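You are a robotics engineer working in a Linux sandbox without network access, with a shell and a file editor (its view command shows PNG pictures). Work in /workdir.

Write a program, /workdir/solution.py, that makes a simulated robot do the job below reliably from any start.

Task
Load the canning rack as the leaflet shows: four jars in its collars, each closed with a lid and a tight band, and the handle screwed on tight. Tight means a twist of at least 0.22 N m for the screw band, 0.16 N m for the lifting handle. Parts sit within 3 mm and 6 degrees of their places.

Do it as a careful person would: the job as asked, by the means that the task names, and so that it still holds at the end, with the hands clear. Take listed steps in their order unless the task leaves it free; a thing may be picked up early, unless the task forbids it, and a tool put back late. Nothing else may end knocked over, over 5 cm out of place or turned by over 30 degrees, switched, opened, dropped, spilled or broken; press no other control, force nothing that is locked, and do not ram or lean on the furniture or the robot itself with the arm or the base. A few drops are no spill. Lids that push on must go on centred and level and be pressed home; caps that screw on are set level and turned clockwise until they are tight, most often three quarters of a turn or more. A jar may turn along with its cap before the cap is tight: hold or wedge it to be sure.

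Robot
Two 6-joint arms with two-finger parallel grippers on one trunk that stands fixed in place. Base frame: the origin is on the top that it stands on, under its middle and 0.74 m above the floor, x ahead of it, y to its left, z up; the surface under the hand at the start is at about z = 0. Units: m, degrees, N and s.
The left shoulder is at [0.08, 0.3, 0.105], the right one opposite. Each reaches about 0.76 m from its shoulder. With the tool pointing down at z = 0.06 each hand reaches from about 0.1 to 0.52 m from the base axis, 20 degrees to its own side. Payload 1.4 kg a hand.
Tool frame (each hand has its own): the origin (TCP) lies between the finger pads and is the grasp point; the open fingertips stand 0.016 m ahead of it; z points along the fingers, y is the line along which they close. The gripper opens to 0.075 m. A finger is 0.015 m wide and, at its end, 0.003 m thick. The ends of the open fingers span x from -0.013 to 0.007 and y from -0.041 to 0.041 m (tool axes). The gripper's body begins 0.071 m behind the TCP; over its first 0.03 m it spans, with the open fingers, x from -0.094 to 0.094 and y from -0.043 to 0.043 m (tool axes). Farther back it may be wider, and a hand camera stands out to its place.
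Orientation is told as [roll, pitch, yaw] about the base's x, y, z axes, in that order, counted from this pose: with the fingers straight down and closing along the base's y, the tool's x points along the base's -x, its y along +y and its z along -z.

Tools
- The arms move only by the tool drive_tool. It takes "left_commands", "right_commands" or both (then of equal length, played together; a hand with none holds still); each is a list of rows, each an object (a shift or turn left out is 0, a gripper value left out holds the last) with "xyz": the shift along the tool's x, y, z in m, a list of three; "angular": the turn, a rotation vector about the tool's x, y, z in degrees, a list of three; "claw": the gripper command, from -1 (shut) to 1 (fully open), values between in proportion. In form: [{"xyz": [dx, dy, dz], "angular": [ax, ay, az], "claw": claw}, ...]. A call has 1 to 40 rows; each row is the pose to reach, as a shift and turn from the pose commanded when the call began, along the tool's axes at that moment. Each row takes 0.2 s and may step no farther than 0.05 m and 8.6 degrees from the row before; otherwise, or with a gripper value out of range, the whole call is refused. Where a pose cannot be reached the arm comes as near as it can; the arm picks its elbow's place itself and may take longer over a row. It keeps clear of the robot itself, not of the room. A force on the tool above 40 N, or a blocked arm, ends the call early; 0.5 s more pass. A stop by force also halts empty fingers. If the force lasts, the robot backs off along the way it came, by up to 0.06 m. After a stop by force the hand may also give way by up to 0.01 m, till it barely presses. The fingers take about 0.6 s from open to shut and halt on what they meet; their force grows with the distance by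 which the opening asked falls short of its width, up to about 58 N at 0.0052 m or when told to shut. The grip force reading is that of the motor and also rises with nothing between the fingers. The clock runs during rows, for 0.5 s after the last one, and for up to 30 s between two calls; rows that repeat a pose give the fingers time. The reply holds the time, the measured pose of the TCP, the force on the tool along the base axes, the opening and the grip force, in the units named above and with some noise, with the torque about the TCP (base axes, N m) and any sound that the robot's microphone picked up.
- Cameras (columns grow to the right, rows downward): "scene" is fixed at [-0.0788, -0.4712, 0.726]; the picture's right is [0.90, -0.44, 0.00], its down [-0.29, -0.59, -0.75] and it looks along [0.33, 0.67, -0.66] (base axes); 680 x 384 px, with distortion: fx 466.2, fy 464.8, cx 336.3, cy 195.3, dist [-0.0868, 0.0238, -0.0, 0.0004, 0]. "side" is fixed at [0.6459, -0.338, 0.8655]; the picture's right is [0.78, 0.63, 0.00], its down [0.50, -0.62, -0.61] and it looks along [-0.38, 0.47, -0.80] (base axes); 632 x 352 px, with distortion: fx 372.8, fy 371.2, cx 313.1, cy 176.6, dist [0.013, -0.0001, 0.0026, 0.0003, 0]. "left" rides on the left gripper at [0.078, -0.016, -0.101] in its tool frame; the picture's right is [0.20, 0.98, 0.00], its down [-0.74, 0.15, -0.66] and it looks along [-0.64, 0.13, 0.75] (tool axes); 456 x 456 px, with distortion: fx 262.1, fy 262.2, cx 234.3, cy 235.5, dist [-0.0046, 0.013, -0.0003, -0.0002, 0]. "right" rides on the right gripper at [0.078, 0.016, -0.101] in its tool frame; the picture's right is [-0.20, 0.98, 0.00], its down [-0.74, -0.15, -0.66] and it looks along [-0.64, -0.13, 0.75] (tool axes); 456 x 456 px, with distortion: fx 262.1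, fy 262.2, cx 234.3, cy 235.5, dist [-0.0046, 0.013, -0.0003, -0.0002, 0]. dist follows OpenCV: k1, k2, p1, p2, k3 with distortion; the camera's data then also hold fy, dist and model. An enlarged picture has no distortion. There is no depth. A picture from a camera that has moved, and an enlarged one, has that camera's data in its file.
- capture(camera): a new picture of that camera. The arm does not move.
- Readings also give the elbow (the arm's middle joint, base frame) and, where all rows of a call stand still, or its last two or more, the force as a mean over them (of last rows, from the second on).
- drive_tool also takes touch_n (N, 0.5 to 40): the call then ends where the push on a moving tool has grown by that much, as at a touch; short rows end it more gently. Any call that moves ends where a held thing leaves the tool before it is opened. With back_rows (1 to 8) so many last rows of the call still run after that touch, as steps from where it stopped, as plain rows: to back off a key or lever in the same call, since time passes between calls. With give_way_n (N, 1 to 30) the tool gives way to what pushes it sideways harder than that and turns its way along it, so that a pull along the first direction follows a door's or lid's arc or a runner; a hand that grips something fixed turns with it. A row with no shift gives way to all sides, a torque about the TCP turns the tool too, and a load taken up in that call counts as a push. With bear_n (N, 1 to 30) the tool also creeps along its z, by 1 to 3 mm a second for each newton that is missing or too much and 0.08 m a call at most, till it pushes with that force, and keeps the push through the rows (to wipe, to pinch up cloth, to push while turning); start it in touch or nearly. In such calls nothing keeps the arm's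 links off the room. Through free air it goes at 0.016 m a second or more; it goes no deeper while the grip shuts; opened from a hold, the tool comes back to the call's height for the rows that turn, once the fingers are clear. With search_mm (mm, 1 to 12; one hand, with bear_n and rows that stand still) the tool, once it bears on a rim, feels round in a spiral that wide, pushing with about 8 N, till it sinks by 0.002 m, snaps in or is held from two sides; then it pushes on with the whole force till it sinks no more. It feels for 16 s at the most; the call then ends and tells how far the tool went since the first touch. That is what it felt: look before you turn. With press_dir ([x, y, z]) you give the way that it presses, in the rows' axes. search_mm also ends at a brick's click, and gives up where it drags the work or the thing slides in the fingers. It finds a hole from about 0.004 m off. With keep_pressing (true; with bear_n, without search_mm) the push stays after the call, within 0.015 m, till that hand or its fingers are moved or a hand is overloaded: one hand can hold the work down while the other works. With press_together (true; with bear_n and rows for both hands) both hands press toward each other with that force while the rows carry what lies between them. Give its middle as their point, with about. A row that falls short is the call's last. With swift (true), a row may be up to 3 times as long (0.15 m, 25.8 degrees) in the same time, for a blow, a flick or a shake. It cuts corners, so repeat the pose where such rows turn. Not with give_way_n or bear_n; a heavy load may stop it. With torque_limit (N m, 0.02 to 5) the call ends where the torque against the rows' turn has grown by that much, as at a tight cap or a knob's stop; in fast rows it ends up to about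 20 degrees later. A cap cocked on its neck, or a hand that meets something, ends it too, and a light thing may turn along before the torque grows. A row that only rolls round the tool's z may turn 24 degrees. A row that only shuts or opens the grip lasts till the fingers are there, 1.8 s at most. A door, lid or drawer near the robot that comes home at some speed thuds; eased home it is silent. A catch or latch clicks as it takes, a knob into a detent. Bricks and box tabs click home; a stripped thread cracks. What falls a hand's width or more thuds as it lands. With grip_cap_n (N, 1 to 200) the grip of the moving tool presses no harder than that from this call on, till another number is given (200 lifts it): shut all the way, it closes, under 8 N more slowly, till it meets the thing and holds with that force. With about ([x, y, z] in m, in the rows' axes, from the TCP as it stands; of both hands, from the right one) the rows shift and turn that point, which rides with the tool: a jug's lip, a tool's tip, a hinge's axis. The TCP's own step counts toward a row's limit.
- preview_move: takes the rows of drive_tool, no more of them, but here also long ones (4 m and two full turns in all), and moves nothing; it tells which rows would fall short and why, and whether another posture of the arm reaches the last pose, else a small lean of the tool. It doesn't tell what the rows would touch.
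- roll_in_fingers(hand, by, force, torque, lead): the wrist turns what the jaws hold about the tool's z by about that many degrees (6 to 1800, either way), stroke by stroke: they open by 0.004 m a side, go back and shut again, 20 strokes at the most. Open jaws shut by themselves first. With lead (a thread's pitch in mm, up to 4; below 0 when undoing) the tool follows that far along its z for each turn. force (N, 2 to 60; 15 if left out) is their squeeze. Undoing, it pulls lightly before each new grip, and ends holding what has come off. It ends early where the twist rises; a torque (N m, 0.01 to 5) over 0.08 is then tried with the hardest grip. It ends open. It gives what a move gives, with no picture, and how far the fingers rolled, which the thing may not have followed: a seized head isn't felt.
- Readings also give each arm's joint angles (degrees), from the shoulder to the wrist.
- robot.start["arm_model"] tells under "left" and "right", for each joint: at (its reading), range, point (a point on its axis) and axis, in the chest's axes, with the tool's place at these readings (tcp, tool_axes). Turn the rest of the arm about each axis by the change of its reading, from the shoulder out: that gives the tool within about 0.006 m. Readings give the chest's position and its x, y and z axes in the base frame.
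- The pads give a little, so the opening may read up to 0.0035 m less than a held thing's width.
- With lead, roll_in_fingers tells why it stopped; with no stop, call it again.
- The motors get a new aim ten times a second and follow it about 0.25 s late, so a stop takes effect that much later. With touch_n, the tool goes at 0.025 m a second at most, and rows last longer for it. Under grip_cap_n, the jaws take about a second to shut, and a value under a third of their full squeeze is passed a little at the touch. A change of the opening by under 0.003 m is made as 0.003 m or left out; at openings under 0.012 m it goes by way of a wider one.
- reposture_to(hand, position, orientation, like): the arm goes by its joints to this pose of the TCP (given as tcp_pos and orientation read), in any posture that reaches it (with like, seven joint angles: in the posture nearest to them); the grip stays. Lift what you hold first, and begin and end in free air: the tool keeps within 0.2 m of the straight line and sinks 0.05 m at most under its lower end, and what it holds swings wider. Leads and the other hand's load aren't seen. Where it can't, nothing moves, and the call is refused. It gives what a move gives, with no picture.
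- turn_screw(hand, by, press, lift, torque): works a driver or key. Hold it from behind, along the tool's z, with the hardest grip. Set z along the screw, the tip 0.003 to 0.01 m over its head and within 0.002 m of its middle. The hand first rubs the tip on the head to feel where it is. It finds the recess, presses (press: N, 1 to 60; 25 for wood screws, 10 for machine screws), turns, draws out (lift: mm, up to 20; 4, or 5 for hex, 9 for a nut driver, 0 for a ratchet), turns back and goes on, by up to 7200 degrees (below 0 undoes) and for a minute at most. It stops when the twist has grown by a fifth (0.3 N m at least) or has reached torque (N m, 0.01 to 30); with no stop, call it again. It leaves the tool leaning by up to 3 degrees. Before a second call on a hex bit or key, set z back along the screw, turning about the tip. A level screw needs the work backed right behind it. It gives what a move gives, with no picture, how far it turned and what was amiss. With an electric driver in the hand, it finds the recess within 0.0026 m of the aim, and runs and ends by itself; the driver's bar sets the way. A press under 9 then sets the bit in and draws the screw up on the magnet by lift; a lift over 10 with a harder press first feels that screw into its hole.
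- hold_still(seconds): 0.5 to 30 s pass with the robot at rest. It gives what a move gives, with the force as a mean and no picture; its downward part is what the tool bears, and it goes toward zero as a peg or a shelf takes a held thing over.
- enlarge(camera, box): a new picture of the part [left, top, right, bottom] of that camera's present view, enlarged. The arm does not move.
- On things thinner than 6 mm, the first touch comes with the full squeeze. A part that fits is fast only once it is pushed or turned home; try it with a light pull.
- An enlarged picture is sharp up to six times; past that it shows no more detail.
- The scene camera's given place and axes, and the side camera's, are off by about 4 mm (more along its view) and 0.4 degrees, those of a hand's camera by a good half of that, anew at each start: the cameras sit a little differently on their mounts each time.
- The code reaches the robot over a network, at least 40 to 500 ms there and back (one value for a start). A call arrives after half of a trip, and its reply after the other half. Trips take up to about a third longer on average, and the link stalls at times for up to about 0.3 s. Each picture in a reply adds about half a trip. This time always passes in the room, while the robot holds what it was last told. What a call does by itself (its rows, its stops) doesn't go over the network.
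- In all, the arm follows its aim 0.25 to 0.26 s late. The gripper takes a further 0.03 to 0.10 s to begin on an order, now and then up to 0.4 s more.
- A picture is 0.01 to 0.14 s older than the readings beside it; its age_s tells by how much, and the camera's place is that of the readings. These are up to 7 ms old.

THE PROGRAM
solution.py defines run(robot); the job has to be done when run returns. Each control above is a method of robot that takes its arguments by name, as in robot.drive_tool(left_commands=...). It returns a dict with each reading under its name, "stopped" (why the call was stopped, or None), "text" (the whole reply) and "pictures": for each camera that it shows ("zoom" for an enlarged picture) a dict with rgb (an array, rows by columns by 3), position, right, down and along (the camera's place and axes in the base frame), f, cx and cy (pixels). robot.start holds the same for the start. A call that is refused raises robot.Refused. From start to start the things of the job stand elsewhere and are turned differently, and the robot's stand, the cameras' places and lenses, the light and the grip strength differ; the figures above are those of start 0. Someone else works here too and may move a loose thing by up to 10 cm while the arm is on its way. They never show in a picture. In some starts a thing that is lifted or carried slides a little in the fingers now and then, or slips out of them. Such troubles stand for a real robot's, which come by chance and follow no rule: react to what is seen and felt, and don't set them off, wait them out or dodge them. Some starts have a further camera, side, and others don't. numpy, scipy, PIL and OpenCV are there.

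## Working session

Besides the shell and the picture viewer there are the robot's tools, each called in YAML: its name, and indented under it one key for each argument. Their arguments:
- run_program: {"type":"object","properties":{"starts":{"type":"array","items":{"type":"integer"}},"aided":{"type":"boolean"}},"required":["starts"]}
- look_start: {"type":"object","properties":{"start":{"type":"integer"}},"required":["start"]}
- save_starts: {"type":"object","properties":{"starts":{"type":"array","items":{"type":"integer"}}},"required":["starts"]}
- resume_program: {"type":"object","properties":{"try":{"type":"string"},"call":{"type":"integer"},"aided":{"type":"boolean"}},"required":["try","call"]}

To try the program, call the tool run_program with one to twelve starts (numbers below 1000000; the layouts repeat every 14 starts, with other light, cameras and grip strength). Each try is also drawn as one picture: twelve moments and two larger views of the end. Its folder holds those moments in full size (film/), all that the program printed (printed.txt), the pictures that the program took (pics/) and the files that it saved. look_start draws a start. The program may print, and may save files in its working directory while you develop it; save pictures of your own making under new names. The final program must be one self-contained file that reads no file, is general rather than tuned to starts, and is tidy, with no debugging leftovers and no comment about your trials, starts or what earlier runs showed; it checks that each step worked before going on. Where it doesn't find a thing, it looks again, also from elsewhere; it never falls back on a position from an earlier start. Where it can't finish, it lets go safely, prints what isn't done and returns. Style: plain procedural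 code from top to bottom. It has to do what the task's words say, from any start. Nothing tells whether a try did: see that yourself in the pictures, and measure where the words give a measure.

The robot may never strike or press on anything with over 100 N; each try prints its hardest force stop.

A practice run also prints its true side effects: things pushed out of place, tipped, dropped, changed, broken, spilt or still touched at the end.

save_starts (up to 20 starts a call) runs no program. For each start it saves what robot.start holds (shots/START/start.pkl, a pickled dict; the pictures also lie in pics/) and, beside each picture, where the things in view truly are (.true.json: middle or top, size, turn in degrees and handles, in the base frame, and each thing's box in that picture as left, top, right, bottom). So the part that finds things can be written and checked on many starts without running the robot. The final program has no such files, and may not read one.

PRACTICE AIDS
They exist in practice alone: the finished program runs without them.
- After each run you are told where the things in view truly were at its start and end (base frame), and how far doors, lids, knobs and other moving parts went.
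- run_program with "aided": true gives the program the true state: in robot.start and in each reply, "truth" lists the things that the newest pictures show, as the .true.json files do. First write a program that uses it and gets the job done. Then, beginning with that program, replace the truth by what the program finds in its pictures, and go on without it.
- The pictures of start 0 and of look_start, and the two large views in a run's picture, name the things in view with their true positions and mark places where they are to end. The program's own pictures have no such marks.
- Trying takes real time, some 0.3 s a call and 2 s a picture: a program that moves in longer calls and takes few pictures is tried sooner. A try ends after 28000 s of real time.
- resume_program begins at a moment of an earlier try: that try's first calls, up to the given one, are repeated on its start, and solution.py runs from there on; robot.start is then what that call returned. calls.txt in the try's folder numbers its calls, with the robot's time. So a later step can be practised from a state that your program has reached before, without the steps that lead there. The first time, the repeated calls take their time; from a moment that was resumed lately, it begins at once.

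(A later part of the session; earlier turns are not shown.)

```bash
cd /workdir; cat src/p7_carry.py
```

```text
# ---------------------------------------------------------------- choosing grips

LEANS = np.radians([0, 10, -10, 20, 28, 36])
ROLLS = np.radians(np.arange(-112, 113, 16))
HOVER = {"jar": 0.135, "lid": 0.118, "band": 0.118, "handle": 0.118, "fallen jar": 0.125}
COSTLY = 12
DETOUR = {"jar": 2, "lid": 6, "band": 1.5, "handle": 3}  # the cost of setting a part down to grip it anew
PLAY = {"jar": (0.006, 0.012), "lid": (0.003, 0.01), "band": (0.008, 0.005)}  # how far aside and how high it may seem
UNDER = {"jar": "collar", "lid": "jar", "band": "lid"}


def tip_height(pose, opening):
    """The height of the lowest corner of the fingertips."""
    tips = np.concatenate([(FINGER_CORNERS[:4] + [0, opening / 2, 0]) * [1, side, 1] for side in (-1, 1)])
    return pose[0][2] + (tips @ pose[1][2]).min()


def grip_pose(part, axes):
    """The pose with these axes in which a part is gripped, drawn back as far as the bench demands."""
    grip = GRIPS[part["kind"]]
    position = part["place"] + part["axis"] * grip["height"] - axes[:, 2] * grip["ahead"]
    bench = part["place"][2] if part["place"][2] < 0.005 else 0
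    if part["kind"] == "handle":  # the fingers' slanted edges need room on the shaft
        position += part["axis"] * 0.009 * np.sign(part["axis"] @ axes[:, 0])
    return position + axes[:, 2] * max(bench - tip_height((position, axes), grip["opening"]), 0) / axes[2, 2], axes


def held_by(pose, part, grip=None):
    """The part in the frame of a tool at this pose, whose axes are kept as those that hold it level."""
    return {**moved_part(invert(pose), part), "level": pose[1], "grip": grip or part["kind"]}


def way_up(arm, pose, kind):
    """The highest pose straight above this one that the arm reaches, and the pose to hover at."""
    height = max(HOVER[kind], pose[0][2] + 0.04)
    above = [(at_height(pose[0], z), pose[1]) for z in np.linspace(height, pose[0][2] + 0.035, 7)]
    back = 0.5 * (height - pose[0][2]) * pose[1][:, 2] * [1, 1, 0] / pose[1][2, 2]
    return (next((each for each in above if reaches(arm, each, 0.04)), None),
            within_reach(arm, (at_height(pose[0] + back, height), pose[1])))


def pose_cost(world, arm, obstacles, pose, held):
    """How crowded and how strained the way down to a pose is, with open fingers and with the part in them."""
    room = joint_room(joints_for(arm, pose))
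    above, hover = way_up(arm, pose, held["kind"]) if room > 0.05 else (None, None)
    if above is None:
        return np.inf
    balls = tool_balls(arm, GRIPS[held["kind"]]["opening"], held)
    way = joint_path([joints_for(arm, each) for each in (pose, above, hover)], np.radians(12))
    costs = [crowding(world, obstacles, arm_balls(arm, q, balls)) for q in way[1:]]
    costs.append(crowding(world, obstacles, arm_balls(arm, way[0], hand_balls(arm["hand"], GRIPS[held["kind"]]["opening"]))))
    failures = sum(np.linalg.norm(pose[0] - other[0]) < 0.02 and np.linalg.norm(turn_between(pose[1], other[1])) < 0.5
                   for other in world["failed"])
    return max(costs) + max(1 - room / 0.2, 0) + 0.1 * abs(way[0][5]) + 5 * apart(above[0], hover[0]) + 2 * failures ** 2


def best_pose(world, arm, held, middle):
    """The least cost of having the held part level with its middle at a point, and the pose for that."""
    obstacles = obstacles_for(world, arm, middle, parked=True)
    yaw = bearing(arm["hand"], middle)[0] - np.arctan2(-held["level"][0, 1], held["level"][1, 1])
    poses = [(middle - axes @ middle_of(held), axes) for axes in (turn(UP * (yaw + roll)) @ held["level"] for roll in ROLLS)]
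    return min(((pose_cost(world, arm, obstacles, pose, held), pose) for pose in poses), key=lambda choice: choice[0])


def grip_choices(world, part):
    """For each arm and lean: the arm, the cost of holding an upright part where it is, and the pose."""
    return [(arm, *best_pose(world, arm, held_by(grip_pose(part, tool_axes(0, lean)), part), part["place"]))
            for arm in world["arms"].values() for lean in LEANS]


def next_errand(world, parts, slots):
    """The part to fetch next, the arm and pose to grip it with, and its slot; no slot means: bring it nearer."""
    kind = parts[0]["kind"]
    sources = [grip_choices(world, part) for part in parts]
    targets = [grip_choices(world, upright(kind, slot_foot(world, slot, kind))) for slot in slots]
    leaning = np.tile((LEANS / np.radians(20)) ** 2 + 0.3 * (LEANS != 0), 2)
    errands = {}
    for i, source in enumerate(sources):
        lifting = leaning + [cost for _, cost, _ in source]
        for j, target in enumerate(targets):
            direct = lifting + leaning + [cost for _, cost, _ in target]
            detour = lifting.min() + min(leaning + [cost for _, cost, _ in target]) + DETOUR[kind]
            best = direct.argmin() if direct.min() <= detour else lifting.argmin()
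            errands[i, j] = (min(direct.min(), detour, 1000), lifting[best] - leaning[best], leaning[best],
                             (parts[i], source[best][0], source[best][2], slots[j] if direct.min() <= detour else None))
    pairs = zip(*linear_sum_assignment([[errands[i, j][0] for j in range(len(slots))] for i in range(len(parts))]))
    _, lifting, _, errand = min((errands[pair] for pair in pairs), key=lambda each: each[1] - 0.5 * each[2])
    if lifting > COSTLY:
        forget(world, errand[0])
        raise RuntimeError(f"no {kind} can be gripped without knocking something")
    return errand


def free_spot(world, arms, kind):
    """The roomiest place on the bench that these arms reach well."""
    room = np.minimum(np.minimum(world["to_low"], world["to_tall"] - 0.05), 0.12)
    for x, y, radius, top in obstacles_for(world, arms[0])[0]:
        room = np.minimum(room, np.hypot(MAP_GRID[..., 0] - x, MAP_GRID[..., 1] - y) - radius - min(top, 0.1) / 3)
    room = np.minimum(room, 0.09 if kind == "handle" else 0.065)
    for arm in arms:
        distance = np.linalg.norm(MAP_GRID - arm_base(arm["hand"]), axis=2)
        room -= np.maximum(0.12 - MAP_GRID[..., 0], 0)
        room -= 0.4 * np.maximum(distance - 0.41, 0) + 0.02 * np.abs(distance - 0.3) + (distance > 0.5)
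    return MAP_GRID[np.unravel_index(room.argmax(), room.shape)]


# ---------------------------------------------------------------- picking up and setting down

def raised(pose, by):
    return pose[0] + UP * by, pose[1]


def holds(arm, grip=None):
    """Whether the fingers stand as far apart as the held part is wide."""
    return abs(reading(arm, "gripper_width") - GRIPS[grip or arm["held"]["grip"]]["width"]) < 0.0045


def rise(arm, kind):
    """Go straight up and on to the hovering height. Returns why it stopped, or None."""
    now = tcp_pose(arm)
    above, hover = way_up(arm, now, kind)
    steps = [] if above is None else [(position, now[1]) for position in np.linspace(now[0], above[0], 4)[1:]]
    return follow(arm, [joints_for(arm, pose) for pose in steps + [hover]], 0.018)


def look_round(world, arm):
    view = look(arm)
    note_bench(world, view)
    note_parts(world, view)
    draw_map(world)
    return view


def let_slip(world, arm):
    """The part has left the fingers: open them and see where it went."""
    kind, arm["held"] = arm["held"]["kind"], None
    set_fingers(arm, OPENING)
    here = at_height(tcp_pose(arm)[0], 0)
    travel(world, arm, within_reach(arm, looking_pose(arm, here, 0.17, np.radians(15))))
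    look_round(world, arm)
    if kind in UNDER and over_rack(world, here, 0.05):
        view = find_rack_again(world, arm)
        for slot in open_slots(world, kind):
            seen = fit_resting(view, upright(kind, set_down_place(world, slot, kind)))
            if seen["score"] > LEAST_SCORE[kind] and has_colour(view, colours_in(world, view), kind, seen["place"]):
                world["load"][slot] = kind


def seen_again(world, arm, part):
    """A loose part as a new look from here has it, or None if it is no longer in its place."""
    forget(world, part)
    view = look_round(world, arm)
    seen = next((other for other in world["parts"] if clashes(part, other)), None) or fit_resting(view, part)
    same = seen["kind"] == part["kind"] and apart(seen["place"], part["place"]) < 0.012
    return seen if same and seen["score"] > 0.28 else None


def pick_up(world, arm, part, pose):
    """Grip a loose part and lift it. Returns whether it is in the hand."""
    kind, grip = part["kind"], GRIPS[part["kind"]]
    held = held_by(pose, part)
    above, hover = way_up(arm, pose, kind)
    travel(world, arm, hover, OPENING)
    if not over_rack(world, part["place"]):
        part = seen_again(world, arm, part)
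    world["failed"].append(pose)
    if part is None or pose_cost(world, arm, obstacles_for(world, arm, middle_of(part)), pose, held) > 2 * COSTLY:
        return False
    top = HEIGHT.get(kind, 0.012)
    clear = part["place"][2] + top + 0.011 - tip_height(pose, grip["opening"])
    slide(arm, above, claw=claw_for(grip["opening"]))
    slide(arm, raised(grip_pose(part, pose[1]), clear))
    view = look_at(arm, middle_of(part) + UP * 0.7 * top, 0.07 if kind == "handle" else 0.045)
    seen = fit_resting(view, part, kind in ("lid", "band"))
    if seen["score"] > 0.25:
        twist = np.cross(moved_part(pose, held)["axis"], seen["axis"])[2]
        pose = grip_pose(seen, turn(UP * twist) @ pose[1])
        to_bench = tip_height(pose, grip["opening"]) < 0.0045
        settle(arm, raised(pose, clear))
        left = creep(arm, pose, -UP, 0.003 * to_bench)
        if left < 0.005:
            settle(arm, raised(pose, (left + 0.0005) * to_bench), 0.0012, 2)
            set_fingers(arm, 0, grip_cap_n=grip["force"])
            if holds(arm, kind):
                forget(world, part)
                arm["held"] = held_by(pose, seen)
                if not rise(arm, kind) and holds(arm):
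                    world["failed"].pop()
                    return True
                let_slip(world, arm)
                return False
            set_fingers(arm, grip["opening"])
    rise(arm, kind)
    forget(world, part)
    look_round(world, arm)
    return False


def measure_held(arm):
    """See where exactly the held part sits in the fingers. Returns whether it is still held level."""
    pose = tcp_pose(arm)
    part = moved_part(pose, arm["held"])
    if part["kind"] == "handle":
        view = {**look_at(arm, middle_of(part), 0.055), "held": None}
        knob = fit_knob(view, part, pose[1].T[:2])
        seen = fit_socket(view, knob if knob["score"] > 0.12 else part, pose[1].T[:2])
    else:
        view = {**look_at(arm, part["place"] + 0.6 * UP * HEIGHT[part["kind"]], 0.045), "held": None}
        seen = fit_held(view, part, pose[1][:, 1])
    if seen["score"] > 0.25:
        arm["held"] = moved_part(invert(pose), seen)
    tilt = np.cross(arm["held"]["level"] @ arm["held"]["axis"], UP)
    if part["kind"] == "handle" or np.linalg.norm(tilt) < np.radians(3):
        return True
    arm["held"]["level"] = turn(tilt) @ arm["held"]["level"]
    return False


def lower(arm, pose, clear, close=0.005):
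    """Come to rest that far above a pose, then go down till it touches. Returns the height left."""
    if slide(arm, raised(pose, clear), 0.015) or settle(arm, raised(pose, clear), 0.0005) > 0.005:
        return np.inf
    return creep(arm, pose, -UP, 0.003, close)


def feel_home(arm, pose):
    """Feel round for the opening with a held part that rests on a rim. Returns the height left."""
    drive(arm, [{}] * 3, bear_n=4, search_mm=4, press_dir=(-UP @ tcp_pose(arm)[1]).tolist())
    drive(arm, [{}] * 8, give_way_n=1)
    return tcp_pose(arm)[0][2] - pose[0][2]


def let_go(arm):
    """Open the fingers and go up. Returns the part as it was left."""
    part = moved_part(tcp_pose(arm), arm["held"])
    arm["held"] = None
    set_fingers(arm, min(GRIPS[part["grip"]]["width"] + 0.016, OPENING))
    rise(arm, part["kind"])
    return part


def set_aside(world, arm, taker):
    """Set the held part down on a free spot of the bench where the arm taker reaches it."""
    held = arm["held"]
    slope = (held["level"] @ held["axis"])[2]
    height = slope * LENGTH.get(held["kind"], 0) / 2 + RADIUS.get(held["kind"], 0.009) * np.sqrt(max(1 - slope ** 2, 0))
    cost, pose = best_pose(world, arm, held, at_height(free_spot(world, [arm, taker], held["kind"]), height))
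    if cost > COSTLY:
        cost, pose = best_pose(world, arm, held, at_height(free_spot(world, [arm], held["kind"]), height))
    above, hover = way_up(arm, pose, held["kind"])
    if travel(world, arm, hover) or slide(arm, above or hover) or not holds(arm):
        return let_slip(world, arm)
    lower(arm, pose, 0.02, 0.012)
    part = let_go(arm)
    part = part if part["kind"] == "handle" else upright(part["kind"], at_height(part["place"], 0))
    world["parts"].append({**part, "merit": 0})
    look_round(world, arm)


def open_slots(world, kind):
    return [slot for slot, top in enumerate(world["load"]) if top == UNDER[kind]]


def set_down_place(world, slot, kind):
    return slot_foot(world, slot, kind) + UP * THREAD_TRAVEL * (kind == "band")


def look_into_slot(world, arm, slot, hover):
    """What is topmost in the slot, seen from beside it so that the held part hides none of it; or None."""
    sides = [within_reach(arm, (hover[0] + side * 0.06 * hover[1][:, 1] - 0.012 * hover[1][:, 0] * [1, 1, 0], hover[1]))
             for side in (-1, 1)]
    obstacles, balls = obstacles_for(world, arm, parked=True), tool_balls(arm)
    pose = min(sides, key=lambda side: crowding(world, obstacles, arm_balls(arm, joints_for(arm, side), balls))
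               + 10 * apart(side[0], world["rack"][0]) - 30 * abs((side[0] - hover[0]) @ hover[1][:, 1]))
    if travel(world, arm, pose):
        return None
    track_rack(world, look(arm))
    top = upright(world["load"][slot], slot_foot(world, slot, world["load"][slot]))
    view = look_at(arm, top["place"] + UP * HEIGHT[top["kind"]], 0.045)
    seen = fit_resting(view, top)
    in_sight = lookup(view, ~hand_mask(view), outline(top["kind"], top["place"], UP, view["pose"][0])[0]).mean()
    return seen if seen["score"] > np.clip(0.4 * in_sight, 0.15, 0.28) else None


def put_in_slot(world, arm, slot):
    """Put the held part into its place in the rack. Returns whether it is seen to sit there."""
    kind, under = arm["held"]["kind"], world["load"][slot]
    seat = set_down_place(world, slot, kind)[2]
    for _ in range(5):
        cost, pose = best_pose(world, arm, arm["held"], set_down_place(world, slot, kind))
        if cost > COSTLY or not holds(arm):
            break
        above, hover = way_up(arm, pose, kind)
        below = look_into_slot(world, arm, slot, hover)
        if not holds(arm):
            break
        if below is None:
            world["failed"].append(pose)
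            find_rack_again(world, arm)
            continue
        if slide(arm, hover) or not measure_held(arm):
            continue
        pose = at_height(below["place"], seat) - pose[1] @ arm["held"]["place"], pose[1]
        slide(arm, above)
        left = lower(arm, pose, SEAT[under] + HEIGHT[under] + 0.008 - seat, PLAY[kind][1])
        if kind != "lid" and PLAY[kind][1] <= left < 0.025 and holds(arm):
            left = feel_home(arm, pose)
        if left < PLAY[kind][1] and holds(arm):
            let_go(arm)
            return sits_in_slot(world, arm, slot, upright(kind, at_height(below["place"], seat)))
        world["failed"].append(pose)
        rise(arm, kind)
    if holds(arm):
        set_aside(world, arm, nearer_arm(world, world["rack"][0]))
    else:
        let_slip(world, arm)
    return False


def sits_in_slot(world, arm, slot, part):
    """Check a part that was just let go. One that sits askew is listed as loose, to be taken again."""
    view = look_at(arm, part["place"] + UP * HEIGHT[part["kind"]], 0.06)
    places = level_grid(part["place"], 0.015, 0.001).reshape(-1, 3)
    best = places[outline_score(view, part["kind"], places, UP, 4).argmax()]
    seen = fit_part(view, upright(part["kind"], best), depth=part["kind"] != "jar")
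    if seen["score"] < 0.25 or not has_colour(view, colours_in(world, view), part["kind"], seen["place"]):
        look_round(world, arm)
        return False
    if apart(seen["place"], part["place"]) > PLAY[part["kind"]][0] or seen["place"][2] > part["place"][2] + 0.004:
        world["parts"].append({**seen, "merit": 2})
        return False
    world["load"][slot] = part["kind"]
    return True


def nearer_arm(world, point):
    return min(world["arms"].values(), key=lambda arm: bearing(arm["hand"], point)[1])


def stand_up(world, jar):
    """Grip a fallen jar with the fingers slanting toward its foot, and set it down on that foot."""
    arm = nearer_arm(world, jar["place"])
    lean = np.radians(np.clip(140 * (bearing(arm["hand"], jar["place"])[1] - 0.37), 0, 35))
    travel(world, arm, within_reach(arm, looking_pose(arm, middle_of(jar), 0.14, lean)), OPENING)
    forget(world, jar)
    look_round(world, arm)
    choices = []
    for jar, arm, slant in product([part for part in world["parts"] if part["kind"] == "fallen jar"],
                                   world["arms"].values(), (46, 38, 30, 24, -14, -22, -30, -38)):
        toward = -np.sign(slant) * jar["axis"]
        pose = grip_pose(jar, tool_axes(np.arctan2(toward[1], toward[0]), np.radians(slant)))
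        lean = np.clip(slant - 90 * np.sign(slant), -42, 52)
        cost = pose_cost(world, arm, obstacles_for(world, arm, middle_of(jar), True), pose, held_by(pose, jar))
        choices.append((cost + (90 - abs(slant - lean)) / 8, jar, arm, pose, lean))
    if choices:
        cost, jar, arm, pose, lean = min(choices, key=lambda choice: choice[0])
        if cost > COSTLY:
            raise RuntimeError("a fallen jar is out of reach")
        if pick_up(world, arm, jar, pose):
            arm["held"].update(kind="jar", level=tool_axes(0, np.radians(lean)))
            set_aside(world, arm, nearer_arm(world, world["rack"][0]))


def fill_slot(world, kind):
    """Fetch one part of this kind and put it into the rack, or at least nearer to it."""
    slots = open_slots(world, kind)
    parts = loose_parts(world, kind, len(slots))
    if not parts:
        raise RuntimeError(f"no further {kind} was found")
    fallen = [part for part in parts if part["kind"] != kind]
    if fallen:
        return stand_up(world, fallen[0])
    part, arm, pose, slot = next_errand(world, parts, slots)
    if not pick_up(world, arm, part, pose):
        return
    if slot is None:
        set_aside(world, arm, nearer_arm(world, world["rack"][0]))
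    else:
        put_in_slot(world, arm, slot)
```

```bash
cd /workdir; cat src/p4_map.py src/p5_calib.py
```

```text
# ---------------------------------------------------------------- what stands where

MAP_STEP = 0.005
MAP_GRID = level_grid([0.3, 0, 0], 1.05, MAP_STEP)[100:-100]


def map_value(layer, points):
    cells = (np.asarray(points)[..., :2] - MAP_GRID[0, 0, :2]) / MAP_STEP
    return ndimage.map_coordinates(layer, np.moveaxis(cells, -1, 0), order=1, mode="nearest")


def distance_to(cells):
    return MAP_STEP * ndimage.distance_transform_edt(~cells) if cells.any() else np.ones(cells.shape)


def bare_cells(view, colours):
    """The map's cells in which this view sees the bare bench."""
    sight = MAP_GRID - view["pose"][0]
    steep = np.hypot(sight[..., 0], sight[..., 1]) < np.tan(np.radians(66)) * view["pose"][0][2]
    return steep & lookup(view, ndimage.binary_opening(colours["wood"], iterations=2), MAP_GRID)


def draw_map(world):
    """Distances to tall and to low obstacles. Tall is what lies off the bench or covers much of it."""
    labels = ndimage.label(world["bare"])[0]
    sizes = np.bincount(labels.ravel())[labels] * world["bare"]
    bench = np.zeros(labels.shape, np.uint8)
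    cv2.fillConvexPoly(bench, cv2.convexHull(np.argwhere(sizes > 0.1 * sizes.max())[:, ::-1].astype(np.int32)), 1)
    own = np.zeros(labels.shape, bool)
    for centre in [arm_base(hand) for hand in HANDS] + [np.zeros(3)]:
        own |= np.linalg.norm(MAP_GRID - centre, axis=2) < 0.13
    covered = (sizes < 40) & ~own
    if world["rack"] is None:
        covered &= bench == 0
    else:
        covered &= np.abs((MAP_GRID - world["rack"][0]) @ world["rack"][1]).max(2) > PLATE_HALF + 0.015
    to_bulk = distance_to(distance_to(~covered) > 0.06)
    tall = covered & (to_bulk < 0.085)
    for part in world["parts"]:
        near = np.linalg.norm(MAP_GRID - at_height(middle_of(part), 0), axis=2) < (0.065 if part["kind"] == "handle" else 0.04)
        tall &= ~near | (to_bulk < 0.055)
        covered &= ~near | (part["kind"] == "lid")
    world["to_tall"] = distance_to(tall) - distance_to(~tall)
    world["to_low"] = distance_to(ndimage.binary_opening(covered, iterations=2))


def middle_of(part):
    return part["place"] + part["axis"] * LENGTH.get(part["kind"], 0) / 2


def apart(a, b):
    return np.hypot(*(np.asarray(a) - b)[:2])


def over_rack(world, point, margin=0.0):
    return np.abs(((point - world["rack"][0]) @ world["rack"][1])[:2]).max() < PLATE_HALF + margin


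def clashes(a, b):
    """Whether two sightings must be of one and the same thing."""
    kinds = {a["kind"], b["kind"]}
    return apart(middle_of(a), middle_of(b)) < (0.04 if "handle" not in kinds or len(kinds) == 1 else 0.025)


def is_gone(view, colours, part):
    """Whether the view shows the part's place well, and no such part in it."""
    around = part["place"] + circle(0.03, 8) + UP * 0.02
    if np.linalg.norm(part["place"] - view["pose"][0]) > 0.36 or not lookup(view, ~hand_mask(view), around).all():
        return False
    if part["kind"] in LENGTH:
        along = np.linspace(0, LENGTH[part["kind"]], 8)[:, None] * part["axis"]
        return share(view, colours["wood"], part["place"], along) > 0.6
    top = circle(RADIUS[part["kind"]] - 0.005, 12) + UP * 0.8 * HEIGHT[part["kind"]]
    other = colours["wood"] | colours["grey"] if part["kind"] == "lid" else colours["wood"]
    return share(view, other, part["place"], top) > 0.8 and not has_colour(view, colours, part["kind"], part["place"])


def colours_in(world, view):
    return colours_of(view, world["chroma"][view["hand"]])


def note_parts(world, view):
    """Bring the list of loose parts up to date with what this view shows."""
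    colours = colours_in(world, view)
    parts = [part for part in world["parts"] if not is_gone(view, colours, part)]
    eye = view["pose"][0]
    standing = find_round_parts(view, colours)
    for part in standing + find_fallen_jars(view, colours, standing) + find_handle(view, colours):
        middle = middle_of(part)
        behind_load = any(top != "collar" for top in world["load"]) and over_rack(
            world, middle + (eye - middle) * (0.07 - middle[2]) / (eye[2] - middle[2]), 0.01)
        bench_around = map_value(world["bare"] * 1.0, middle + circle(0.05, 24)).mean()
        if over_rack(world, middle) or behind_load or bench_around < (0.4 if part["kind"] == "lid" else 0.25):
            continue
        unusual = part["kind"] == "fallen jar" or (part["kind"] == "lid" and middle[2] < PEDESTAL_TOP / 2)
        part["merit"] = part["score"] * min(1, 0.3 / np.linalg.norm(middle - eye)) * (0.85 if unusual else 1)
        if all(part["merit"] > other["merit"] for other in parts if clashes(part, other)):
            parts = [other for other in parts if not clashes(part, other)] + [part]
    world["parts"] = parts


def note_bench(world, view):
    world["bare"] |= bare_cells(view, colours_in(world, view))


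def forget(world, part):
    world["parts"] = [other for other in world["parts"] if other is not part]


def slot_foot(world, slot, kind):
    return collar_places(world["rack"])[slot] + UP * SEAT[kind]


# ---------------------------------------------------------------- keeping clear

def hand_balls(hand, opening):
    """Balls (x, y, z, radius) that cover the hand, in the tool frame."""
    balls = [[x, y, -0.076, 0.017] for x in (-0.084, -0.046, -0.008) for y in (-0.032, 0, 0.032)]
    balls += [[-0.044, 0, z, 0.032] for z in (-0.11, -0.15, -0.19)]
    balls += [[0.076, -0.016 * SIDE[hand], -0.108, 0.024], [0.04, 0, -0.125, 0.02], [0.0, 0, -0.125, 0.02]]
    for part in np.linspace(0, 1, 7):
        radius = 0.002 + 0.012 * part
        for x in np.linspace(-0.006 - 0.078 * part, 0.007 - radius, 2 + int(3 * part)):
            balls += [[x, side * (opening / 2 + radius), 0.014 - 0.072 * part, radius] for side in (-1, 1)]
    return np.array(balls)


def part_balls(part):
    """Balls that cover the underside of a part."""
    if part["kind"] == "handle":
        return np.array([[*(part["place"] + part["axis"] * along), radius] for along, radius in
                         ((0.007, 0.01), (0.03, 0.006), (0.05, 0.006), (0.07, 0.006), (0.097, 0.016))])
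    across = unit(np.cross(part["axis"], [0, 1, 0.01]))
    frame = np.array([across, np.cross(part["axis"], across), part["axis"]])
    return np.c_[part["place"] + (circle(RADIUS[part["kind"]] - 0.006, 8) + UP * 0.006) @ frame, np.full(8, 0.006)]


def moved_part(pose, part):
    return {**part, "place": pose[0] + pose[1] @ part["place"], "axis": pose[1] @ part["axis"]}


def tool_balls(arm, opening=None, held=None):
    balls = hand_balls(arm["hand"], reading(arm, "gripper_width") if opening is None else opening)
    held = held or arm["held"]
    return balls if held is None else np.r_[balls, part_balls(held)]


def arm_balls(arm, q, balls):
    """The tool's balls, then the wrist motor's, then eight for the arm's links, in the base frame."""
    hand = arm["hand"]
    position, axes = true_pose(hand, arm["errors"], forward(hand, q))
    q = q + arm["errors"][:6]
    wrist = position - axes @ WRIST_TO_TCP
    motor = wrist + axes @ turn(-UP * q[5]) @ [-0.052, 0, -0.016]
    swing = turn(UP * q[0])
    shoulder = arm_base(hand) + arm["errors"][8:11] + swing @ [SHOULDER_OUT, 0, SHOULDER_UP]
    elbow = shoulder + swing @ [np.sin(q[1]), 0, np.cos(q[1])] * UPPER_ARM
    knuckle = wrist - swing @ [np.sin(q[1:4].sum()), 0, np.cos(q[1:4].sum())] * WRIST_LINK
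    links = np.r_[np.linspace(knuckle, elbow, 4), np.linspace(elbow, shoulder, 5)[1:]]
    return np.r_[np.c_[position + balls[:, :3] @ axes.T, balls[:, 3]], [[*motor, 0.048]], np.c_[links, np.full(8, 0.048)]]


def other_arm(world, arm):
    return world["arms"]["left" if arm["hand"] == "right" else "right"]


def obstacles_for(world, arm, spare=None, parked=False):
    """Posts (x, y, radius, top) for all but what stands at the point spare, and the other arm's balls."""
    posts = [[0, 0, 0.05, 1]] + [[*arm_base(hand)[:2], 0.05, 0.15] for hand in HANDS]
    for part in world["parts"]:
        if spare is not None and apart(middle_of(part), spare) < 0.025:
            continue
        if part["kind"] == "handle":
            posts += [[x, y, radius, z + radius] for x, y, z, radius in part_balls(part)]
        else:
            posts.append([*middle_of(part)[:2], RADIUS[part["kind"]], part["place"][2] + HEIGHT[part["kind"]]])
    if world["rack"] is not None:
        tall = SEAT["handle"] + HANDLE_LENGTH + THREAD_TRAVEL
        rack = [[*world["rack"][0][:2], 0.016, tall if world["handle_on"] else STUD_TOP]]
        for place, top in zip(collar_places(world["rack"]), world["load"]):
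            rack += [[*place[:2], 0.046, PLATE_TOP], [*place[:2], RADIUS["collar"], HEIGHT["collar"]],
                     [*place[:2], RADIUS["jar"], SEAT[top] + HEIGHT[top]]]
        posts += [post for post in rack if spare is None or apart(post[:2], spare[:2]) > 0.02]
    other = other_arm(world, arm)
    q = joints_for(other, parking_pose(world, other)) if parked else joints_now(other)
    return np.array(posts), arm_balls(other, q, tool_balls(other))


def ball_gap(a, b):
    return (np.linalg.norm(a[:, None, :3] - b[:, :3], axis=2) - a[:, None, 3] - b[:, 3]).min()


def gaps(world, obstacles, balls):
    """The least gaps to the things near by, to the tall things, to the other arm, and to the arm's own body."""
    posts, other = obstacles
    hand, radius = balls[:-8, :3], balls[:-8, 3]
    out = np.linalg.norm(hand[:, None, :2] - posts[:, :2], axis=2) - posts[:, 2]
    up = hand[:, 2:] - posts[:, 3]
    to_posts = np.hypot(np.maximum(out, 0), np.maximum(up, 0)) + np.minimum(np.maximum(out, up), 0)
    to_low = np.maximum(map_value(world["to_low"], hand), hand[:, 2] - 0.008) + 0.005
    return ((np.minimum(to_posts.min(1), to_low) - radius).min(), (map_value(world["to_tall"], hand) - radius).min(),
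            ball_gap(balls, other) - 0.015, ball_gap(balls[:-9], np.r_[balls[-4:], FEET]))


def crowding(world, obstacles, balls):
    """A cost that is zero with room to spare and about four at a touch."""
    near, tall, other, own = gaps(world, obstacles, balls)
    return (4 * max(1 - near / 0.012, 0) ** 2 + 4 * max(1 - min(other, own) / 0.015, 0) ** 2
            + 2 * max(1 - tall / 0.04, 0) + 3 * max(1 - tall / 0.012, 0))


def stance(hand, swing, radius, z, lean):
    """A pose given by the degrees that the arm swings outward, its distance from the base, height and lean."""
    direction = SIDE[hand] * np.radians(swing)
    return (arm_base(hand) + [radius * np.cos(direction), radius * np.sin(direction), z],
            tool_axes(direction, np.radians(lean)))


def drawn_in(arm, pose, radius, z):
    """The pose drawn in to at most that radius and raised to at least that height."""
    direction, distance = bearing(arm["hand"], pose[0])
    position = pose[0] - max(distance - radius, 0) * np.array([np.cos(direction), np.sin(direction), 0])
    return within_reach(arm, (at_height(position, max(position[2], z)), pose[1]))


def go_to(world, arm, pose, opening=None):
    """Move to a pose in free air by the clearest of a few ways."""
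    obstacles, balls = obstacles_for(world, arm), tool_balls(arm, opening)
    start, goal = joints_now(arm), joints_for(arm, pose)
    ways = [[goal]]
    for radius, z in ((0.3, 0.15), (0.22, 0.17)):
        first, last = (joints_for(arm, drawn_in(arm, each, radius, z)) for each in (tcp_pose(arm), pose))
        ways += [[first, goal], [last, goal], [first, last, goal]]
    first, last = (np.clip(q + np.radians([0, -8, -12, 12, 0, 0]), JOINT_LOW + 0.05, JOINT_HIGH - 0.05) for q in (start, goal))
    ways += [[first, goal], [last, goal], [first, last, goal]]

    def cost(way):
        path = joint_path([start] + way, np.radians(4))
        places = [arm_balls(arm, q, balls) for q in path]
        lengths = [np.linalg.norm(b[:, :3] - a[:, :3], axis=1).max() for a, b in zip(places, places[1:])]
        costs = [crowding(world, obstacles, each) + 20 * max(0.085 - (each[:-8, 2] - each[:-8, 3]).min(), 0) for each in places]
        return np.dot(lengths, 0.5 + np.add(costs[1:], costs[:-1]) / 2) + 0.3 * max(costs) + 100 * (min(map(joint_room, way)) < 0)

    claw = None if opening is None else claw_for(opening)
    stopped = follow(arm, min(ways, key=cost), 0.03 if arm["held"] else 0.04, claw)
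    if stopped and not arm["held"]:
        raise RuntimeError(f"the {arm['hand']} arm was stopped on its way ({stopped})")
    return stopped


def over_bench(world, arm, pose):
    """Whether the hand at this pose is well clear of the walls and of all else that is tall."""
    balls = arm_balls(arm, joints_for(arm, pose), tool_balls(arm))[:-8]
    return (map_value(world["to_tall"], balls[:, :3]) - balls[:, 3]).min() > 0.015


def parking_pose(world, arm):
    """The arm drawn in and swung outward as far as there is room."""
    poses = [stance(arm["hand"], swing, 0.16, 0.17, 10) for swing in (80, 65, 50, 35, 20, 0)]
    return next((pose for pose in poses if over_bench(world, arm, pose)), poses[-1])


def park(world, arm):
    pose = parking_pose(world, arm)
    if np.linalg.norm(tcp_pose(arm)[0] - pose[0]) > 0.05:
        go_to(world, arm, pose)


def travel(world, arm, pose, opening=None):
    """Park the other arm, then go to a pose."""
    park(world, other_arm(world, arm))
    return go_to(world, arm, pose, opening)


# ---------------------------------------------------------------- calibration

# Usual value and spread of an arm's errors: joint offsets, base tilt, base shift, camera shift, camera turn.
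ERROR_UNITS = np.r_[[np.radians(1)] * 8, [0.001] * 6, [np.radians(1)] * 3]
ERROR_MEAN = ERROR_UNITS * [0, -0.1, 0.1, 0, 0, 0, -0.15, -0.7, 0, 0, -0.7, 0, 0, 1, 0, 0, 0]
ERROR_SPREAD = ERROR_UNITS * [0.4, 0.3, 0.4, 2, 1.6, 2.4, 0.2, 0.2, 10, 3, 1, 2.5, 1.5, 1.5, 0.15, 0.15, 0.1]


def fit_errors(sightings, rack):
    """The arms' errors and the rack's pose that best explain the sightings, and how badly they do.

    sightings holds for each hand a list of pairs: the read pose, and the rack's pose in the camera.
    """
    def unpack(values):
        return (dict(zip(sightings, ERROR_MEAN + values[3:].reshape(-1, 17))),
                (rack[0] + [values[0], values[1], 0], turn(UP * values[2]) @ rack[1]))

    def misfit(values):
        errors, placed = unpack(values)
        terms = [(own - ERROR_MEAN) / ERROR_SPREAD for own in errors.values()]
        for hand, own in errors.items():
            mount = camera_mount(hand, own)
            for read, seen in sightings[hand]:
                position, axes = compose(compose(true_pose(hand, own, read), mount), seen)
                twist = turn_between(placed[1], axes)
                twist[2] = wrap(4 * twist[2]) / 4
                terms += [(position - placed[0]) / 0.0005, twist / np.radians(0.15)]
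        return np.concatenate(terms)

    scale = np.r_[0.01, 0.01, 0.03, np.tile(ERROR_SPREAD, len(sightings))]
    fit = least_squares(misfit, 0 * scale, x_scale=scale, loss="soft_l1", f_scale=2)
    return *unpack(fit.x), np.sqrt(np.mean(fit.fun ** 2))


def calibration_views(arm, centre):
    """Five unlike poses from which the hand's camera sees the rack."""
    least = np.clip(140 * (bearing(arm["hand"], centre)[1] - 0.37), 0, 35)
    return [within_reach(arm, looking_pose(arm, centre, height + least / 1500, np.radians(lean + least),
                                           np.radians(twist), np.radians(20 - least / 4)))
            for height, lean, twist in ((0.12, 5, 0), (0.115, 0, 75), (0.14, 25, 0), (0.115, 0, -75), (0.105, 0, 0))]


def sight_rack_all_round(world, arm):
    """Sightings of the rack from five poses, or at a pinch four, that agree with each other; else None."""
    sightings = []
    for count in range(15):
        travel(world, arm, calibration_views(arm, world["rack"][0])[count % 5])
        drive(arm, [{}])
        view = look(arm)
        seen = sight_rack(view, world["rack"][0], 0.2, world["rack"], False)
        if seen is None:
            continue
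        world["rack"] = levelled(seen)
        sightings = sightings[-4:] + [(view["read"], compose(invert(view["pose"]), seen))]
        for agreeing in [sightings] * (len(sightings) == 5) + list(combinations(sightings, 4)) * (count > 8):
            if fit_errors({arm["hand"]: agreeing}, world["rack"])[2] < 1.5:
                return agreeing
    return None


def calibrate(world):
    """Find both arms' errors on the rack. An arm looks anew if the rack was moved since its turn."""
    arms, sightings = world["arms"], {}
    for hand in sorted(HANDS, key=lambda hand: bearing(hand, world["rack"][0])[1]) * 3:
        found = sight_rack_all_round(world, arms[hand])
        if found:
            sightings[hand] = found
        if len(sightings) == 2:
            errors, rack, misfit = fit_errors(sightings, world["rack"])
            if misfit < 1.5:
                world["rack"] = rack
                for name in HANDS:
                    arms[name]["errors"] = errors[name]
                return True
    return False
```

```bash
cd /workdir; cat src/p6_survey.py src/p9_run.py dev.py exp_full.py
```

```text
# ---------------------------------------------------------------- surveying the bench

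def look_from(world, arm, pose):
    travel(world, arm, pose, OPENING)
    view = look(arm)
    world["views"].append(view)
    if world["calibrated"]:
        note_bench(world, view)
        note_parts(world, view)
    else:
        world["chroma"][arm["hand"]] = bench_chroma([each for each in world["views"] if each["hand"] == arm["hand"]])
        note_bench(world, view)
    draw_map(world)


def survey(world, arm, inner, outer):
    """Look from near the arm's base and from farther out, at these swings; outward only where there is room."""
    stances = [(swing, [(0.15, 0.16, 5)]) for swing in inner]
    stances += [(swing, [(0.33 + min(swing + 45, 0) / 700, 0.17, 10), (0.28, 0.2, 20), (0.22, 0.22, 30)]) for swing in outer]
    for swing, choices in stances:
        poses = [stance(arm["hand"], swing, *choice) for choice in choices]
        poses = [pose for pose in poses if swing <= 0 or over_bench(world, arm, pose)]
        if poses:
            look_from(world, arm, poses[0])


def first_sight_of_rack(world):
    for view in world["views"]:
        seen = sight_rack(view, on_level(view, [[view["lens"][0, 2], view["lens"][1, 2] / 2]], 0)[0], 0.2)
        if seen:
            yield levelled(seen)


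def get_bearings(world):
    """Find the rack, calibrate both arms on it, and map the bench and the loose parts."""
    for shift in (0, 12, -12):
        for arm in world["arms"].values():
            survey(world, arm, [], [shift, shift - 35, shift - 60])
            survey(world, arm, np.add([-75, -38, 0, 25, 50, 75, 100], shift), [])
        seen = list(first_sight_of_rack(world))
        if seen:
            world["rack"] = seen[-1]
            if calibrate(world):
                break
    else:
        raise RuntimeError("the rack was not found")
    world["calibrated"] = True
    world["bare"][:] = False
    for view in world["views"]:
        arm = world["arms"][view["hand"]]
        view["pose"] = compose(true_pose(arm["hand"], arm["errors"], view["read"]), camera_mount(arm["hand"], arm["errors"]))
        note_bench(world, view)
    for view in world["views"]:
        note_parts(world, view)
    draw_map(world)
    for arm in world["arms"].values():
        survey(world, arm, [], [30, 60, 90])


def loose_parts(world, kind, count):
    """The likeliest loose parts of a kind, that many at most; the bench is searched again if there are none."""
    for arm, shift in [(arm, shift) for shift in (15, 0, 8) for arm in world["arms"].values()] + [(None, None)]:
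        parts = sorted((part for part in world["parts"] if part["kind"].endswith(kind)), key=lambda part: -part["merit"])
        if parts or arm is None:
            return parts[:count]
        survey(world, arm, np.add([90, 55, 20, -15, -50, -85], shift), np.add([-65, -35, -5, 25, 55, 80], shift))


# ---------------------------------------------------------------- keeping track of the rack

def rack_score(world, view, shifts, twists, slack):
    """How well the view bears out the tops in the four collars, with the rack shifted and twisted."""
    total = 0
    for slot, top in enumerate(world["load"]):
        arm = slot_foot(world, slot, top) - world["rack"][0]
        places = world["rack"][0] + shifts + arm + np.multiply.outer(twists, np.cross(UP, arm))
        total = total + outline_score(view, top, places, UP, slack) / 4
    return total


def track_rack(world, view):
    """Follow a small move of the rack. Returns whether it was seen."""
    def score(values, slack):
        return rack_score(world, view, values * [0.0015, 0.0015, 0], values[:, 2] * 0.015, slack)

    values, best = climb(score, 3, 2.0)
    if best > 0.2:
        world["rack"] = world["rack"][0] + values * [0.0015, 0.0015, 0], turn(UP * values[2] * 0.015) @ world["rack"][1]
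    return best > 0.2


def track_stud(world, view):
    """Find the rack's middle exactly, from the holes round the stud. Returns whether they were seen."""
    place, axes = world["rack"]
    pixels = find_holes(view, place, 0.04)
    if len(pixels) < 4:
        return False
    offsets = ((on_level(view, pixels, PLATE_TOP) - place) @ axes)[:, :2] % HOLE_PITCH - HOLE_PITCH / 2
    agreeing = max((np.linalg.norm(offsets - offset, axis=1) < 0.0015 for offset in offsets), key=sum)
    if agreeing.sum() >= 4:
        world["rack"] = place + axes[:, :2] @ offsets[agreeing].mean(0), axes
    return agreeing.sum() >= 4


def seek_rack(world, view):
    """Search the view widely for the rack with its load. Returns whether it was found."""
    step = 0.002
    grid = level_grid(world["rack"][0], 0.2, step)
    layers = {top: np.array([outline_score(view, top, row + UP * SEAT[top], UP, 2.0) for row in grid.reshape(67, -1, 3)])
              .reshape(grid.shape[:2]) for top in set(world["load"])}
    choices = []
    for twist in np.radians(np.arange(-44, 45, 2)):
        axes = turn(UP * twist) @ world["rack"][1]
        scores = np.sort([ndimage.shift(layers[top], -place[:2] / step, order=1)
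                          for top, place in zip(world["load"], collar_places((np.zeros(3), axes)))], 0)
        best = np.unravel_index(scores.sum(0).argmax(), grid.shape[:2])
        choices.append((scores.sum(0)[best], scores[1][best], grid[best], axes))
    _, third_best, place, axes = max(choices, key=lambda choice: choice[0])
    if third_best < 0.25:
        return False
    world["rack"] = place, axes
    track_rack(world, view)
    return True


def find_rack_again(world, arm):
    """Look for the rack from above, and from round about where it last stood. Returns the view that has it."""
    direction = bearing(arm["hand"], world["rack"][0])[0]
    for offset in np.r_[np.zeros((1, 3)), circle(0.07, 6)] @ turn(UP * direction).T:
        lean = np.radians(np.clip(140 * (bearing(arm["hand"], world["rack"][0] + offset)[1] - 0.22), 15, 45))
        height = 0.19 if world["handle_on"] or (arm["held"] and arm["held"]["kind"] == "handle") else 0.17
        travel(world, arm, within_reach(arm, looking_pose(arm, world["rack"][0] + offset, height, lean, 0, np.radians(15))))
        view = look(arm)
        if seek_rack(world, view):
            return view
    raise RuntimeError("the rack was lost from sight")


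# ---------------------------------------------------------------- the job

def make_world(robot):
    nothing = np.zeros(MAP_GRID.shape[:2])
    return {"arms": make_arms(robot), "rack": None, "calibrated": False, "views": [], "chroma": {}, "parts": [],
            "bare": nothing > 0, "to_tall": nothing, "to_low": nothing, "failed": [],
            "load": ["collar"] * 4, "handle_on": False, "tight": set()}


def left_to_do(world):
    """What is not done yet, in the leaflet's order."""
    stack = ["collar", "jar", "lid", "band"]
    missing = [kind for kind in stack for top in world["load"] if stack.index(top) < stack.index(kind) and kind != "band"]
    return missing + ["band"] * len({0, 1, 2, 3} - world["tight"]) + ["handle"] * ("handle" not in world["tight"])


def take_next_step(world):
    kind = left_to_do(world)[0]
    loose = [slot for slot, top in enumerate(world["load"]) if top == "band" and slot not in world["tight"]]
    if not world["calibrated"]:
        get_bearings(world)
    elif loose:
        screw_band(world, loose[0])
    elif kind == "handle":
        mount_handle(world)
    else:
        fill_slot(world, kind)


def free_hands(world):
    """Set down whatever is held, and draw both arms away from the work."""
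    for arm in world["arms"].values():
        if arm["held"]:
            set_aside(world, arm, arm)
    for arm in world["arms"].values():
        park(world, arm)


def work(world, troubles):
    """Take step after step. Returns why the job cannot be finished, or None when it is done."""
    failures = 0
    for _ in range(60):
        try:
            if failures:
                free_hands(world)
            take_next_step(world)
            failures = 0
        except troubles as trouble:
            failures += 1
            if failures == 3:
                return str(trouble)
        if not left_to_do(world):
            return None
    return "too many attempts failed"


def run(robot):
    world = make_world(robot)
    troubles = (RuntimeError, robot.Refused)
    reason = work(world, troubles)
    if reason:
        print(f"Not finished, as {reason}. Still to be fitted: {', '.join(left_to_do(world))}.")
    else:
        print("The rack is loaded: four jars with lids and tight bands, and the handle is tight.")
    try:
        free_hands(world)
    except troubles as trouble:
        print(f"The hands could not be drawn clear, as {trouble}.")


# ================================================================ DEV ONLY
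import pickle, time, os, traceback
np.set_printoptions(suppress=True,linewidth=250,precision=1)
_LOG=open('log.txt','a'); _ALL=open('all.txt','a'); D_ARMS={}
D={'calls':0,'truth':[],'T':None,'t':0,'depth':0,'n':0}
NAMES={'jar':'currant jelly jar','fallen jar':'currant jelly jar','lid':'sealing lid','band':'screw band','handle':'lifting handle','rack':'canning rack'}
def log(*a):
    print(f"[{D['calls']:4d} {D['t']:6.1f}]"+'  '*D['depth'],*a,file=_LOG,flush=True)
def mm(p): return np.round(np.asarray(p,float)*1000,1)
class Spy:
    def __init__(s,robot): s.r=robot; s.start=robot.start; s.Refused=robot.Refused
    def __getattr__(s,n):
        f=getattr(s.r,n)
        def g(**k):
            D['calls']+=1
            if D['t']>D.get('limit',2600): raise KeyboardInterrupt('too long')
            r=f(**k)
            if r.get('truth') and n in('capture','enlarge'): D['truth']=r['truth']
            if 'time_s' in r: D['t']=r['time_s']
            if r.get('stopped') and not ('touch_n' in k and 'changed by as much' in r['stopped']): log('   STOP',{a:b for a,b in k.items() if 'commands' not in a and a!='press_dir'},r['stopped'][:150])
            if n=='drive_tool':
                for h in HANDS:
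                    if h+'_commands' in k:
                        p=tcp_pose({**D_ARMS[h],'reply':r}) if h in D_ARMS else read_pose(r,h)
                        D.setdefault('mz',[]).append(r[h+'_moment'][2]); D['mz']=D['mz'][-9:]
                        head=r['text'].split('time_s')[0].replace('\n',' ')
                        print(f"[{D['calls']:4d} {D['t']:6.1f}]",h[0],len(k[h+'_commands']),mm(k[h+'_commands'][-1].get('xyz',[0,0,0])),'->',mm(p[0]),r[h+'_orientation'],'F',r[h+'_contact_force'],'M',r[h+'_moment'],'w',r[h+'_gripper_width'],{a:b for a,b in k.items() if 'commands' not in a and a!='press_dir'},head[:400],file=_ALL,flush=True)
            snd=[(a,b) for a,b in r.items() if 'sound' in a and b]
            if snd: log('   SOUND',snd)
            return r
        return g
def tnear(kind,p):
    c=[t for t in D['truth'] if t['name']==NAMES[kind]]
    if not c or D['T'] is None: return None
    for t in c: t['c']=D['T'][0]+D['T'][1]@np.array(t['centre'])
    return min(c,key=lambda t:np.linalg.norm(t['c']-p))
def centre_of(part):
    k=part['kind']; return part['place']+part['axis']*(LENGTH.get(k) or HEIGHT.get(k,0))/2
def desc(part):
    if part is None: return 'None'
    part={**part,'kind':{'knob':'handle','socket':'handle'}.get(part['kind'],part['kind'])}
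    c=centre_of(part); t=tnear(part['kind'],c) if part['kind'] in NAMES else None
    s=f"{part['kind']}@{mm(part['place'])} sc {part.get('score',0):.2f}"
    if part['axis'][2]<0.9999: s+=f" ax {np.round(part['axis'],3).tolist()}"
    if part['kind']=='stud':
        t=tnear('rack',c); return s+(f" err {mm(c-t['c'])[:2]}" if t else '')
    if t: s+=f" err {mm(c-t['c'])} tilt {t['tilt']} yaw {t['yaw']}"
    return s
def pdesc(arm,pose):
    return f"{arm['hand'][0]} {mm(pose[0])} q {np.round(np.degrees(joints_for(arm,pose)))} lean {np.degrees(np.arccos(np.clip(-pose[1][2,2],-1,1))):.0f}"
def status(arm,tag=''):
    log(tag,pdesc(arm,tcp_pose(arm)),'F',reading(arm,'contact_force'),'M',reading(arm,'moment'),'w',reading(arm,'gripper_width'),'g',reading(arm,'grasp_force'))
def keep(name,view,**kw):
    os.makedirs('views',exist_ok=True); D['n']+=1
    v={k:x for k,x in view.items() if k not in('edges','mask')}; v['rgb']=v['rgb'].astype(np.uint8); v.update(kw); v['truth']=D['truth']; v['T']=D['T']
    pickle.dump(v,open(f"views/{D['calls']:04d}_{name}.pkl",'wb'))
def checkpoint(world):
    w={k:v for k,v in world.items() if k not in('arms','views')}; w['views']=[]
    w['arms']={h:{k:v for k,v in a.items() if k!='robot'} for h,a in world['arms'].items()}
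    for k in('to_tall','to_low'): w[k]=w[k].astype(np.float32)
    os.makedirs('ckpt',exist_ok=True); pickle.dump((w,dict(D)),open(f"ckpt/{D['calls']}.pkl",'wb')); log('CKPT',D['calls'],world['load'])
def restore(robot,f):
    w,d=pickle.load(open(f,'rb')); D.update(d); D['depth']=0
    for a in w['arms'].values(): a['robot']=robot
    D_ARMS.update(w['arms'])
    return w
def wrap_fn(name,before=None,after=None):
    if name not in globals(): return
    f=globals()[name]
    def g(*a,**k):
        if before: before(*a,**k)
        D['depth']+=1; t0=time.process_time()
        try: r=f(*a,**k)
        finally: D['depth']-=1
        D['cpu']=time.process_time()-t0
        if after: after(r,*a,**k)
        return r
    globals()[name]=g
def after_cal(r,world):
    rk=world['rack']; log('calibrated',r,mm(rk[0]),np.degrees(np.arctan2(rk[1][1,0],rk[1][0,0])))
    t=[t for t in D['truth'] if t['name']==NAMES['rack']]
    if t and r:
        t=t[0]; R=turn(UP*wrap(4*(np.arctan2(rk[1][1,0],rk[1][0,0])-np.radians(t['yaw'])))/4)
        R=np.eye(3) if np.abs(R[1,0])<0.012 else R
        D['T']=(rk[0]-R@at_height(t['centre'],0),R); log('frame',mm(D['T'][0]),np.degrees(R[1,0]))
def after_bear(r,world):
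    for p in sorted(world['parts'],key=lambda p:p['kind']): log('  part',p['kind'],mm(p['place']),round(p['merit'],2))
wrap_fn('make_arms',None,lambda r,*a:D_ARMS.update(r))
wrap_fn('calibrate',None,after_cal)
wrap_fn('fit_errors',None,lambda r,s,k:log('fit',list(s),mm(r[1][0]),round(r[2],2)))
wrap_fn('get_bearings',None,after_bear)
wrap_fn('next_errand',lambda w,*a:checkpoint(w),lambda r,*a:log('errand',r[0]['kind'],mm(r[0]['place']),pdesc(r[1],r[2]),'slot',r[3],f"cpu {D['cpu']:.1f}"))
wrap_fn('pick_up',None,lambda r,w,arm,*a:status(arm,f'pick_up {r}'))
wrap_fn('put_in_slot',None,lambda r,w,arm,*a:log('put_in_slot',r))
wrap_fn('stand_up',lambda w,j:(checkpoint(w),log('stand_up',desc(j))))
wrap_fn('set_aside',lambda *a:log('set_aside'))
wrap_fn('let_slip',lambda w,arm:status(arm,'let_slip'))
wrap_fn('find_rack_again',lambda *a:log('find_rack_again'),lambda r,w,a:log('rack',mm(w['rack'][0])))
wrap_fn('track_rack',None,lambda r,w,v:log('track_rack',mm(w['rack'][0]),(lambda t:mm(w['rack'][0]-t['c'])[:2] if t else '')(tnear('rack',w['rack'][0]))))
wrap_fn('track_stud',None,lambda r,w,v:(log('track_stud',r,mm(w['rack'][0]),(lambda t:mm(w['rack'][0]-t['c'])[:2] if t else '')(tnear('rack',w['rack'][0]))),keep('stud',v,rack=w['rack'])))
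wrap_fn('sits_on_stud',None,lambda r,*a:log('sits_on_stud',r,[(t['centre'],t['tilt']) for t in D['truth'] if 'lifting' in t['name'] or 'rack' in t['name']]))
wrap_fn('sits_in_slot',None,lambda r,*a:log('sits',r))
wrap_fn('measure_held',lambda arm:log('held',mm(arm['held']['place'])),lambda r,arm:log('held',mm(arm['held']['place'])))
wrap_fn('lower',lambda arm,pose,*c:log('lower to',pdesc(arm,pose)),lambda r,arm,*a:status(arm,f'left {r*1000:.1f}'))
wrap_fn('settle',None,lambda r,arm,*a,**k:r>0.0012 and log('settle left',mm(r)))
wrap_fn('screw_band',lambda w,*a:checkpoint(w))
wrap_fn('turner_for',None,lambda r,*a:log('turner',r[0]['hand'],np.degrees(r[1:])))
wrap_fn('turn_about',None,lambda r,arm,*a,**k:status(arm,'turned'))
wrap_fn('wedge_and_turn',lambda *a:D.update(mz=[]),lambda r,arm,*a:status(arm,f'wedge {r} {D["mz"][2:6]}'))
wrap_fn('feel_home',None,lambda r,arm,*a:(status(arm,f'feel_home {r*1000:.1f}'),log(arm['reply']['text'][:400].replace('\n',' | ')) if D.get('text') else 0))
wrap_fn('mount_handle',lambda w:checkpoint(w))
wrap_fn('shaft_grip',None,lambda r,w,arm,h:log('shaft_grip',round(r[0],2),pdesc(arm,r[1]) if r[1] else None))
wrap_fn('meeting',None,lambda r,w,g,t:log('meeting',r and (pdesc(g,r[0]),pdesc(t,r[1])),f"cpu {D['cpu']:.1f}"))
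wrap_fn('hand_over',None,lambda r,w,g,t:(status(t,f'hand_over {r}'),checkpoint(w)))
wrap_fn('put_on_stud',None,lambda r,w,a,*x:status(a,f'put_on_stud {r}'))
wrap_fn('screw_down',None,lambda r,a,*x:log('screwed down'))
_step=take_next_step
def take_next_step(world):
    try: _step(world)
    except Exception: log(traceback.format_exc()[-600:]); raise
wrap_fn('loose_parts',lambda w,k,c:any(p['kind'].endswith(k) for p in w['parts']) or log('SEARCH',k))
def after_fit(r,view,part,*a,**k):
    if view['lens'][0,0]>290: log('fit',desc(r),'moved',mm(r['place']-part['place'])); keep('fit',view,guess=part,part=r)
wrap_fn('fit_part',None,after_fit)
wrap_fn('note_parts',None,lambda r,w,v:keep('note',v,parts=[dict(p) for p in w['parts']]) if D.get('notes') else None)
_run=run
def run(robot):
    try: main(Spy(robot))
    except (Exception,KeyboardInterrupt) as e:
        log(traceback.format_exc()[-1500:]); print('EXC',repr(e))
    log('END')
def main(robot):
    _run(robot)
```

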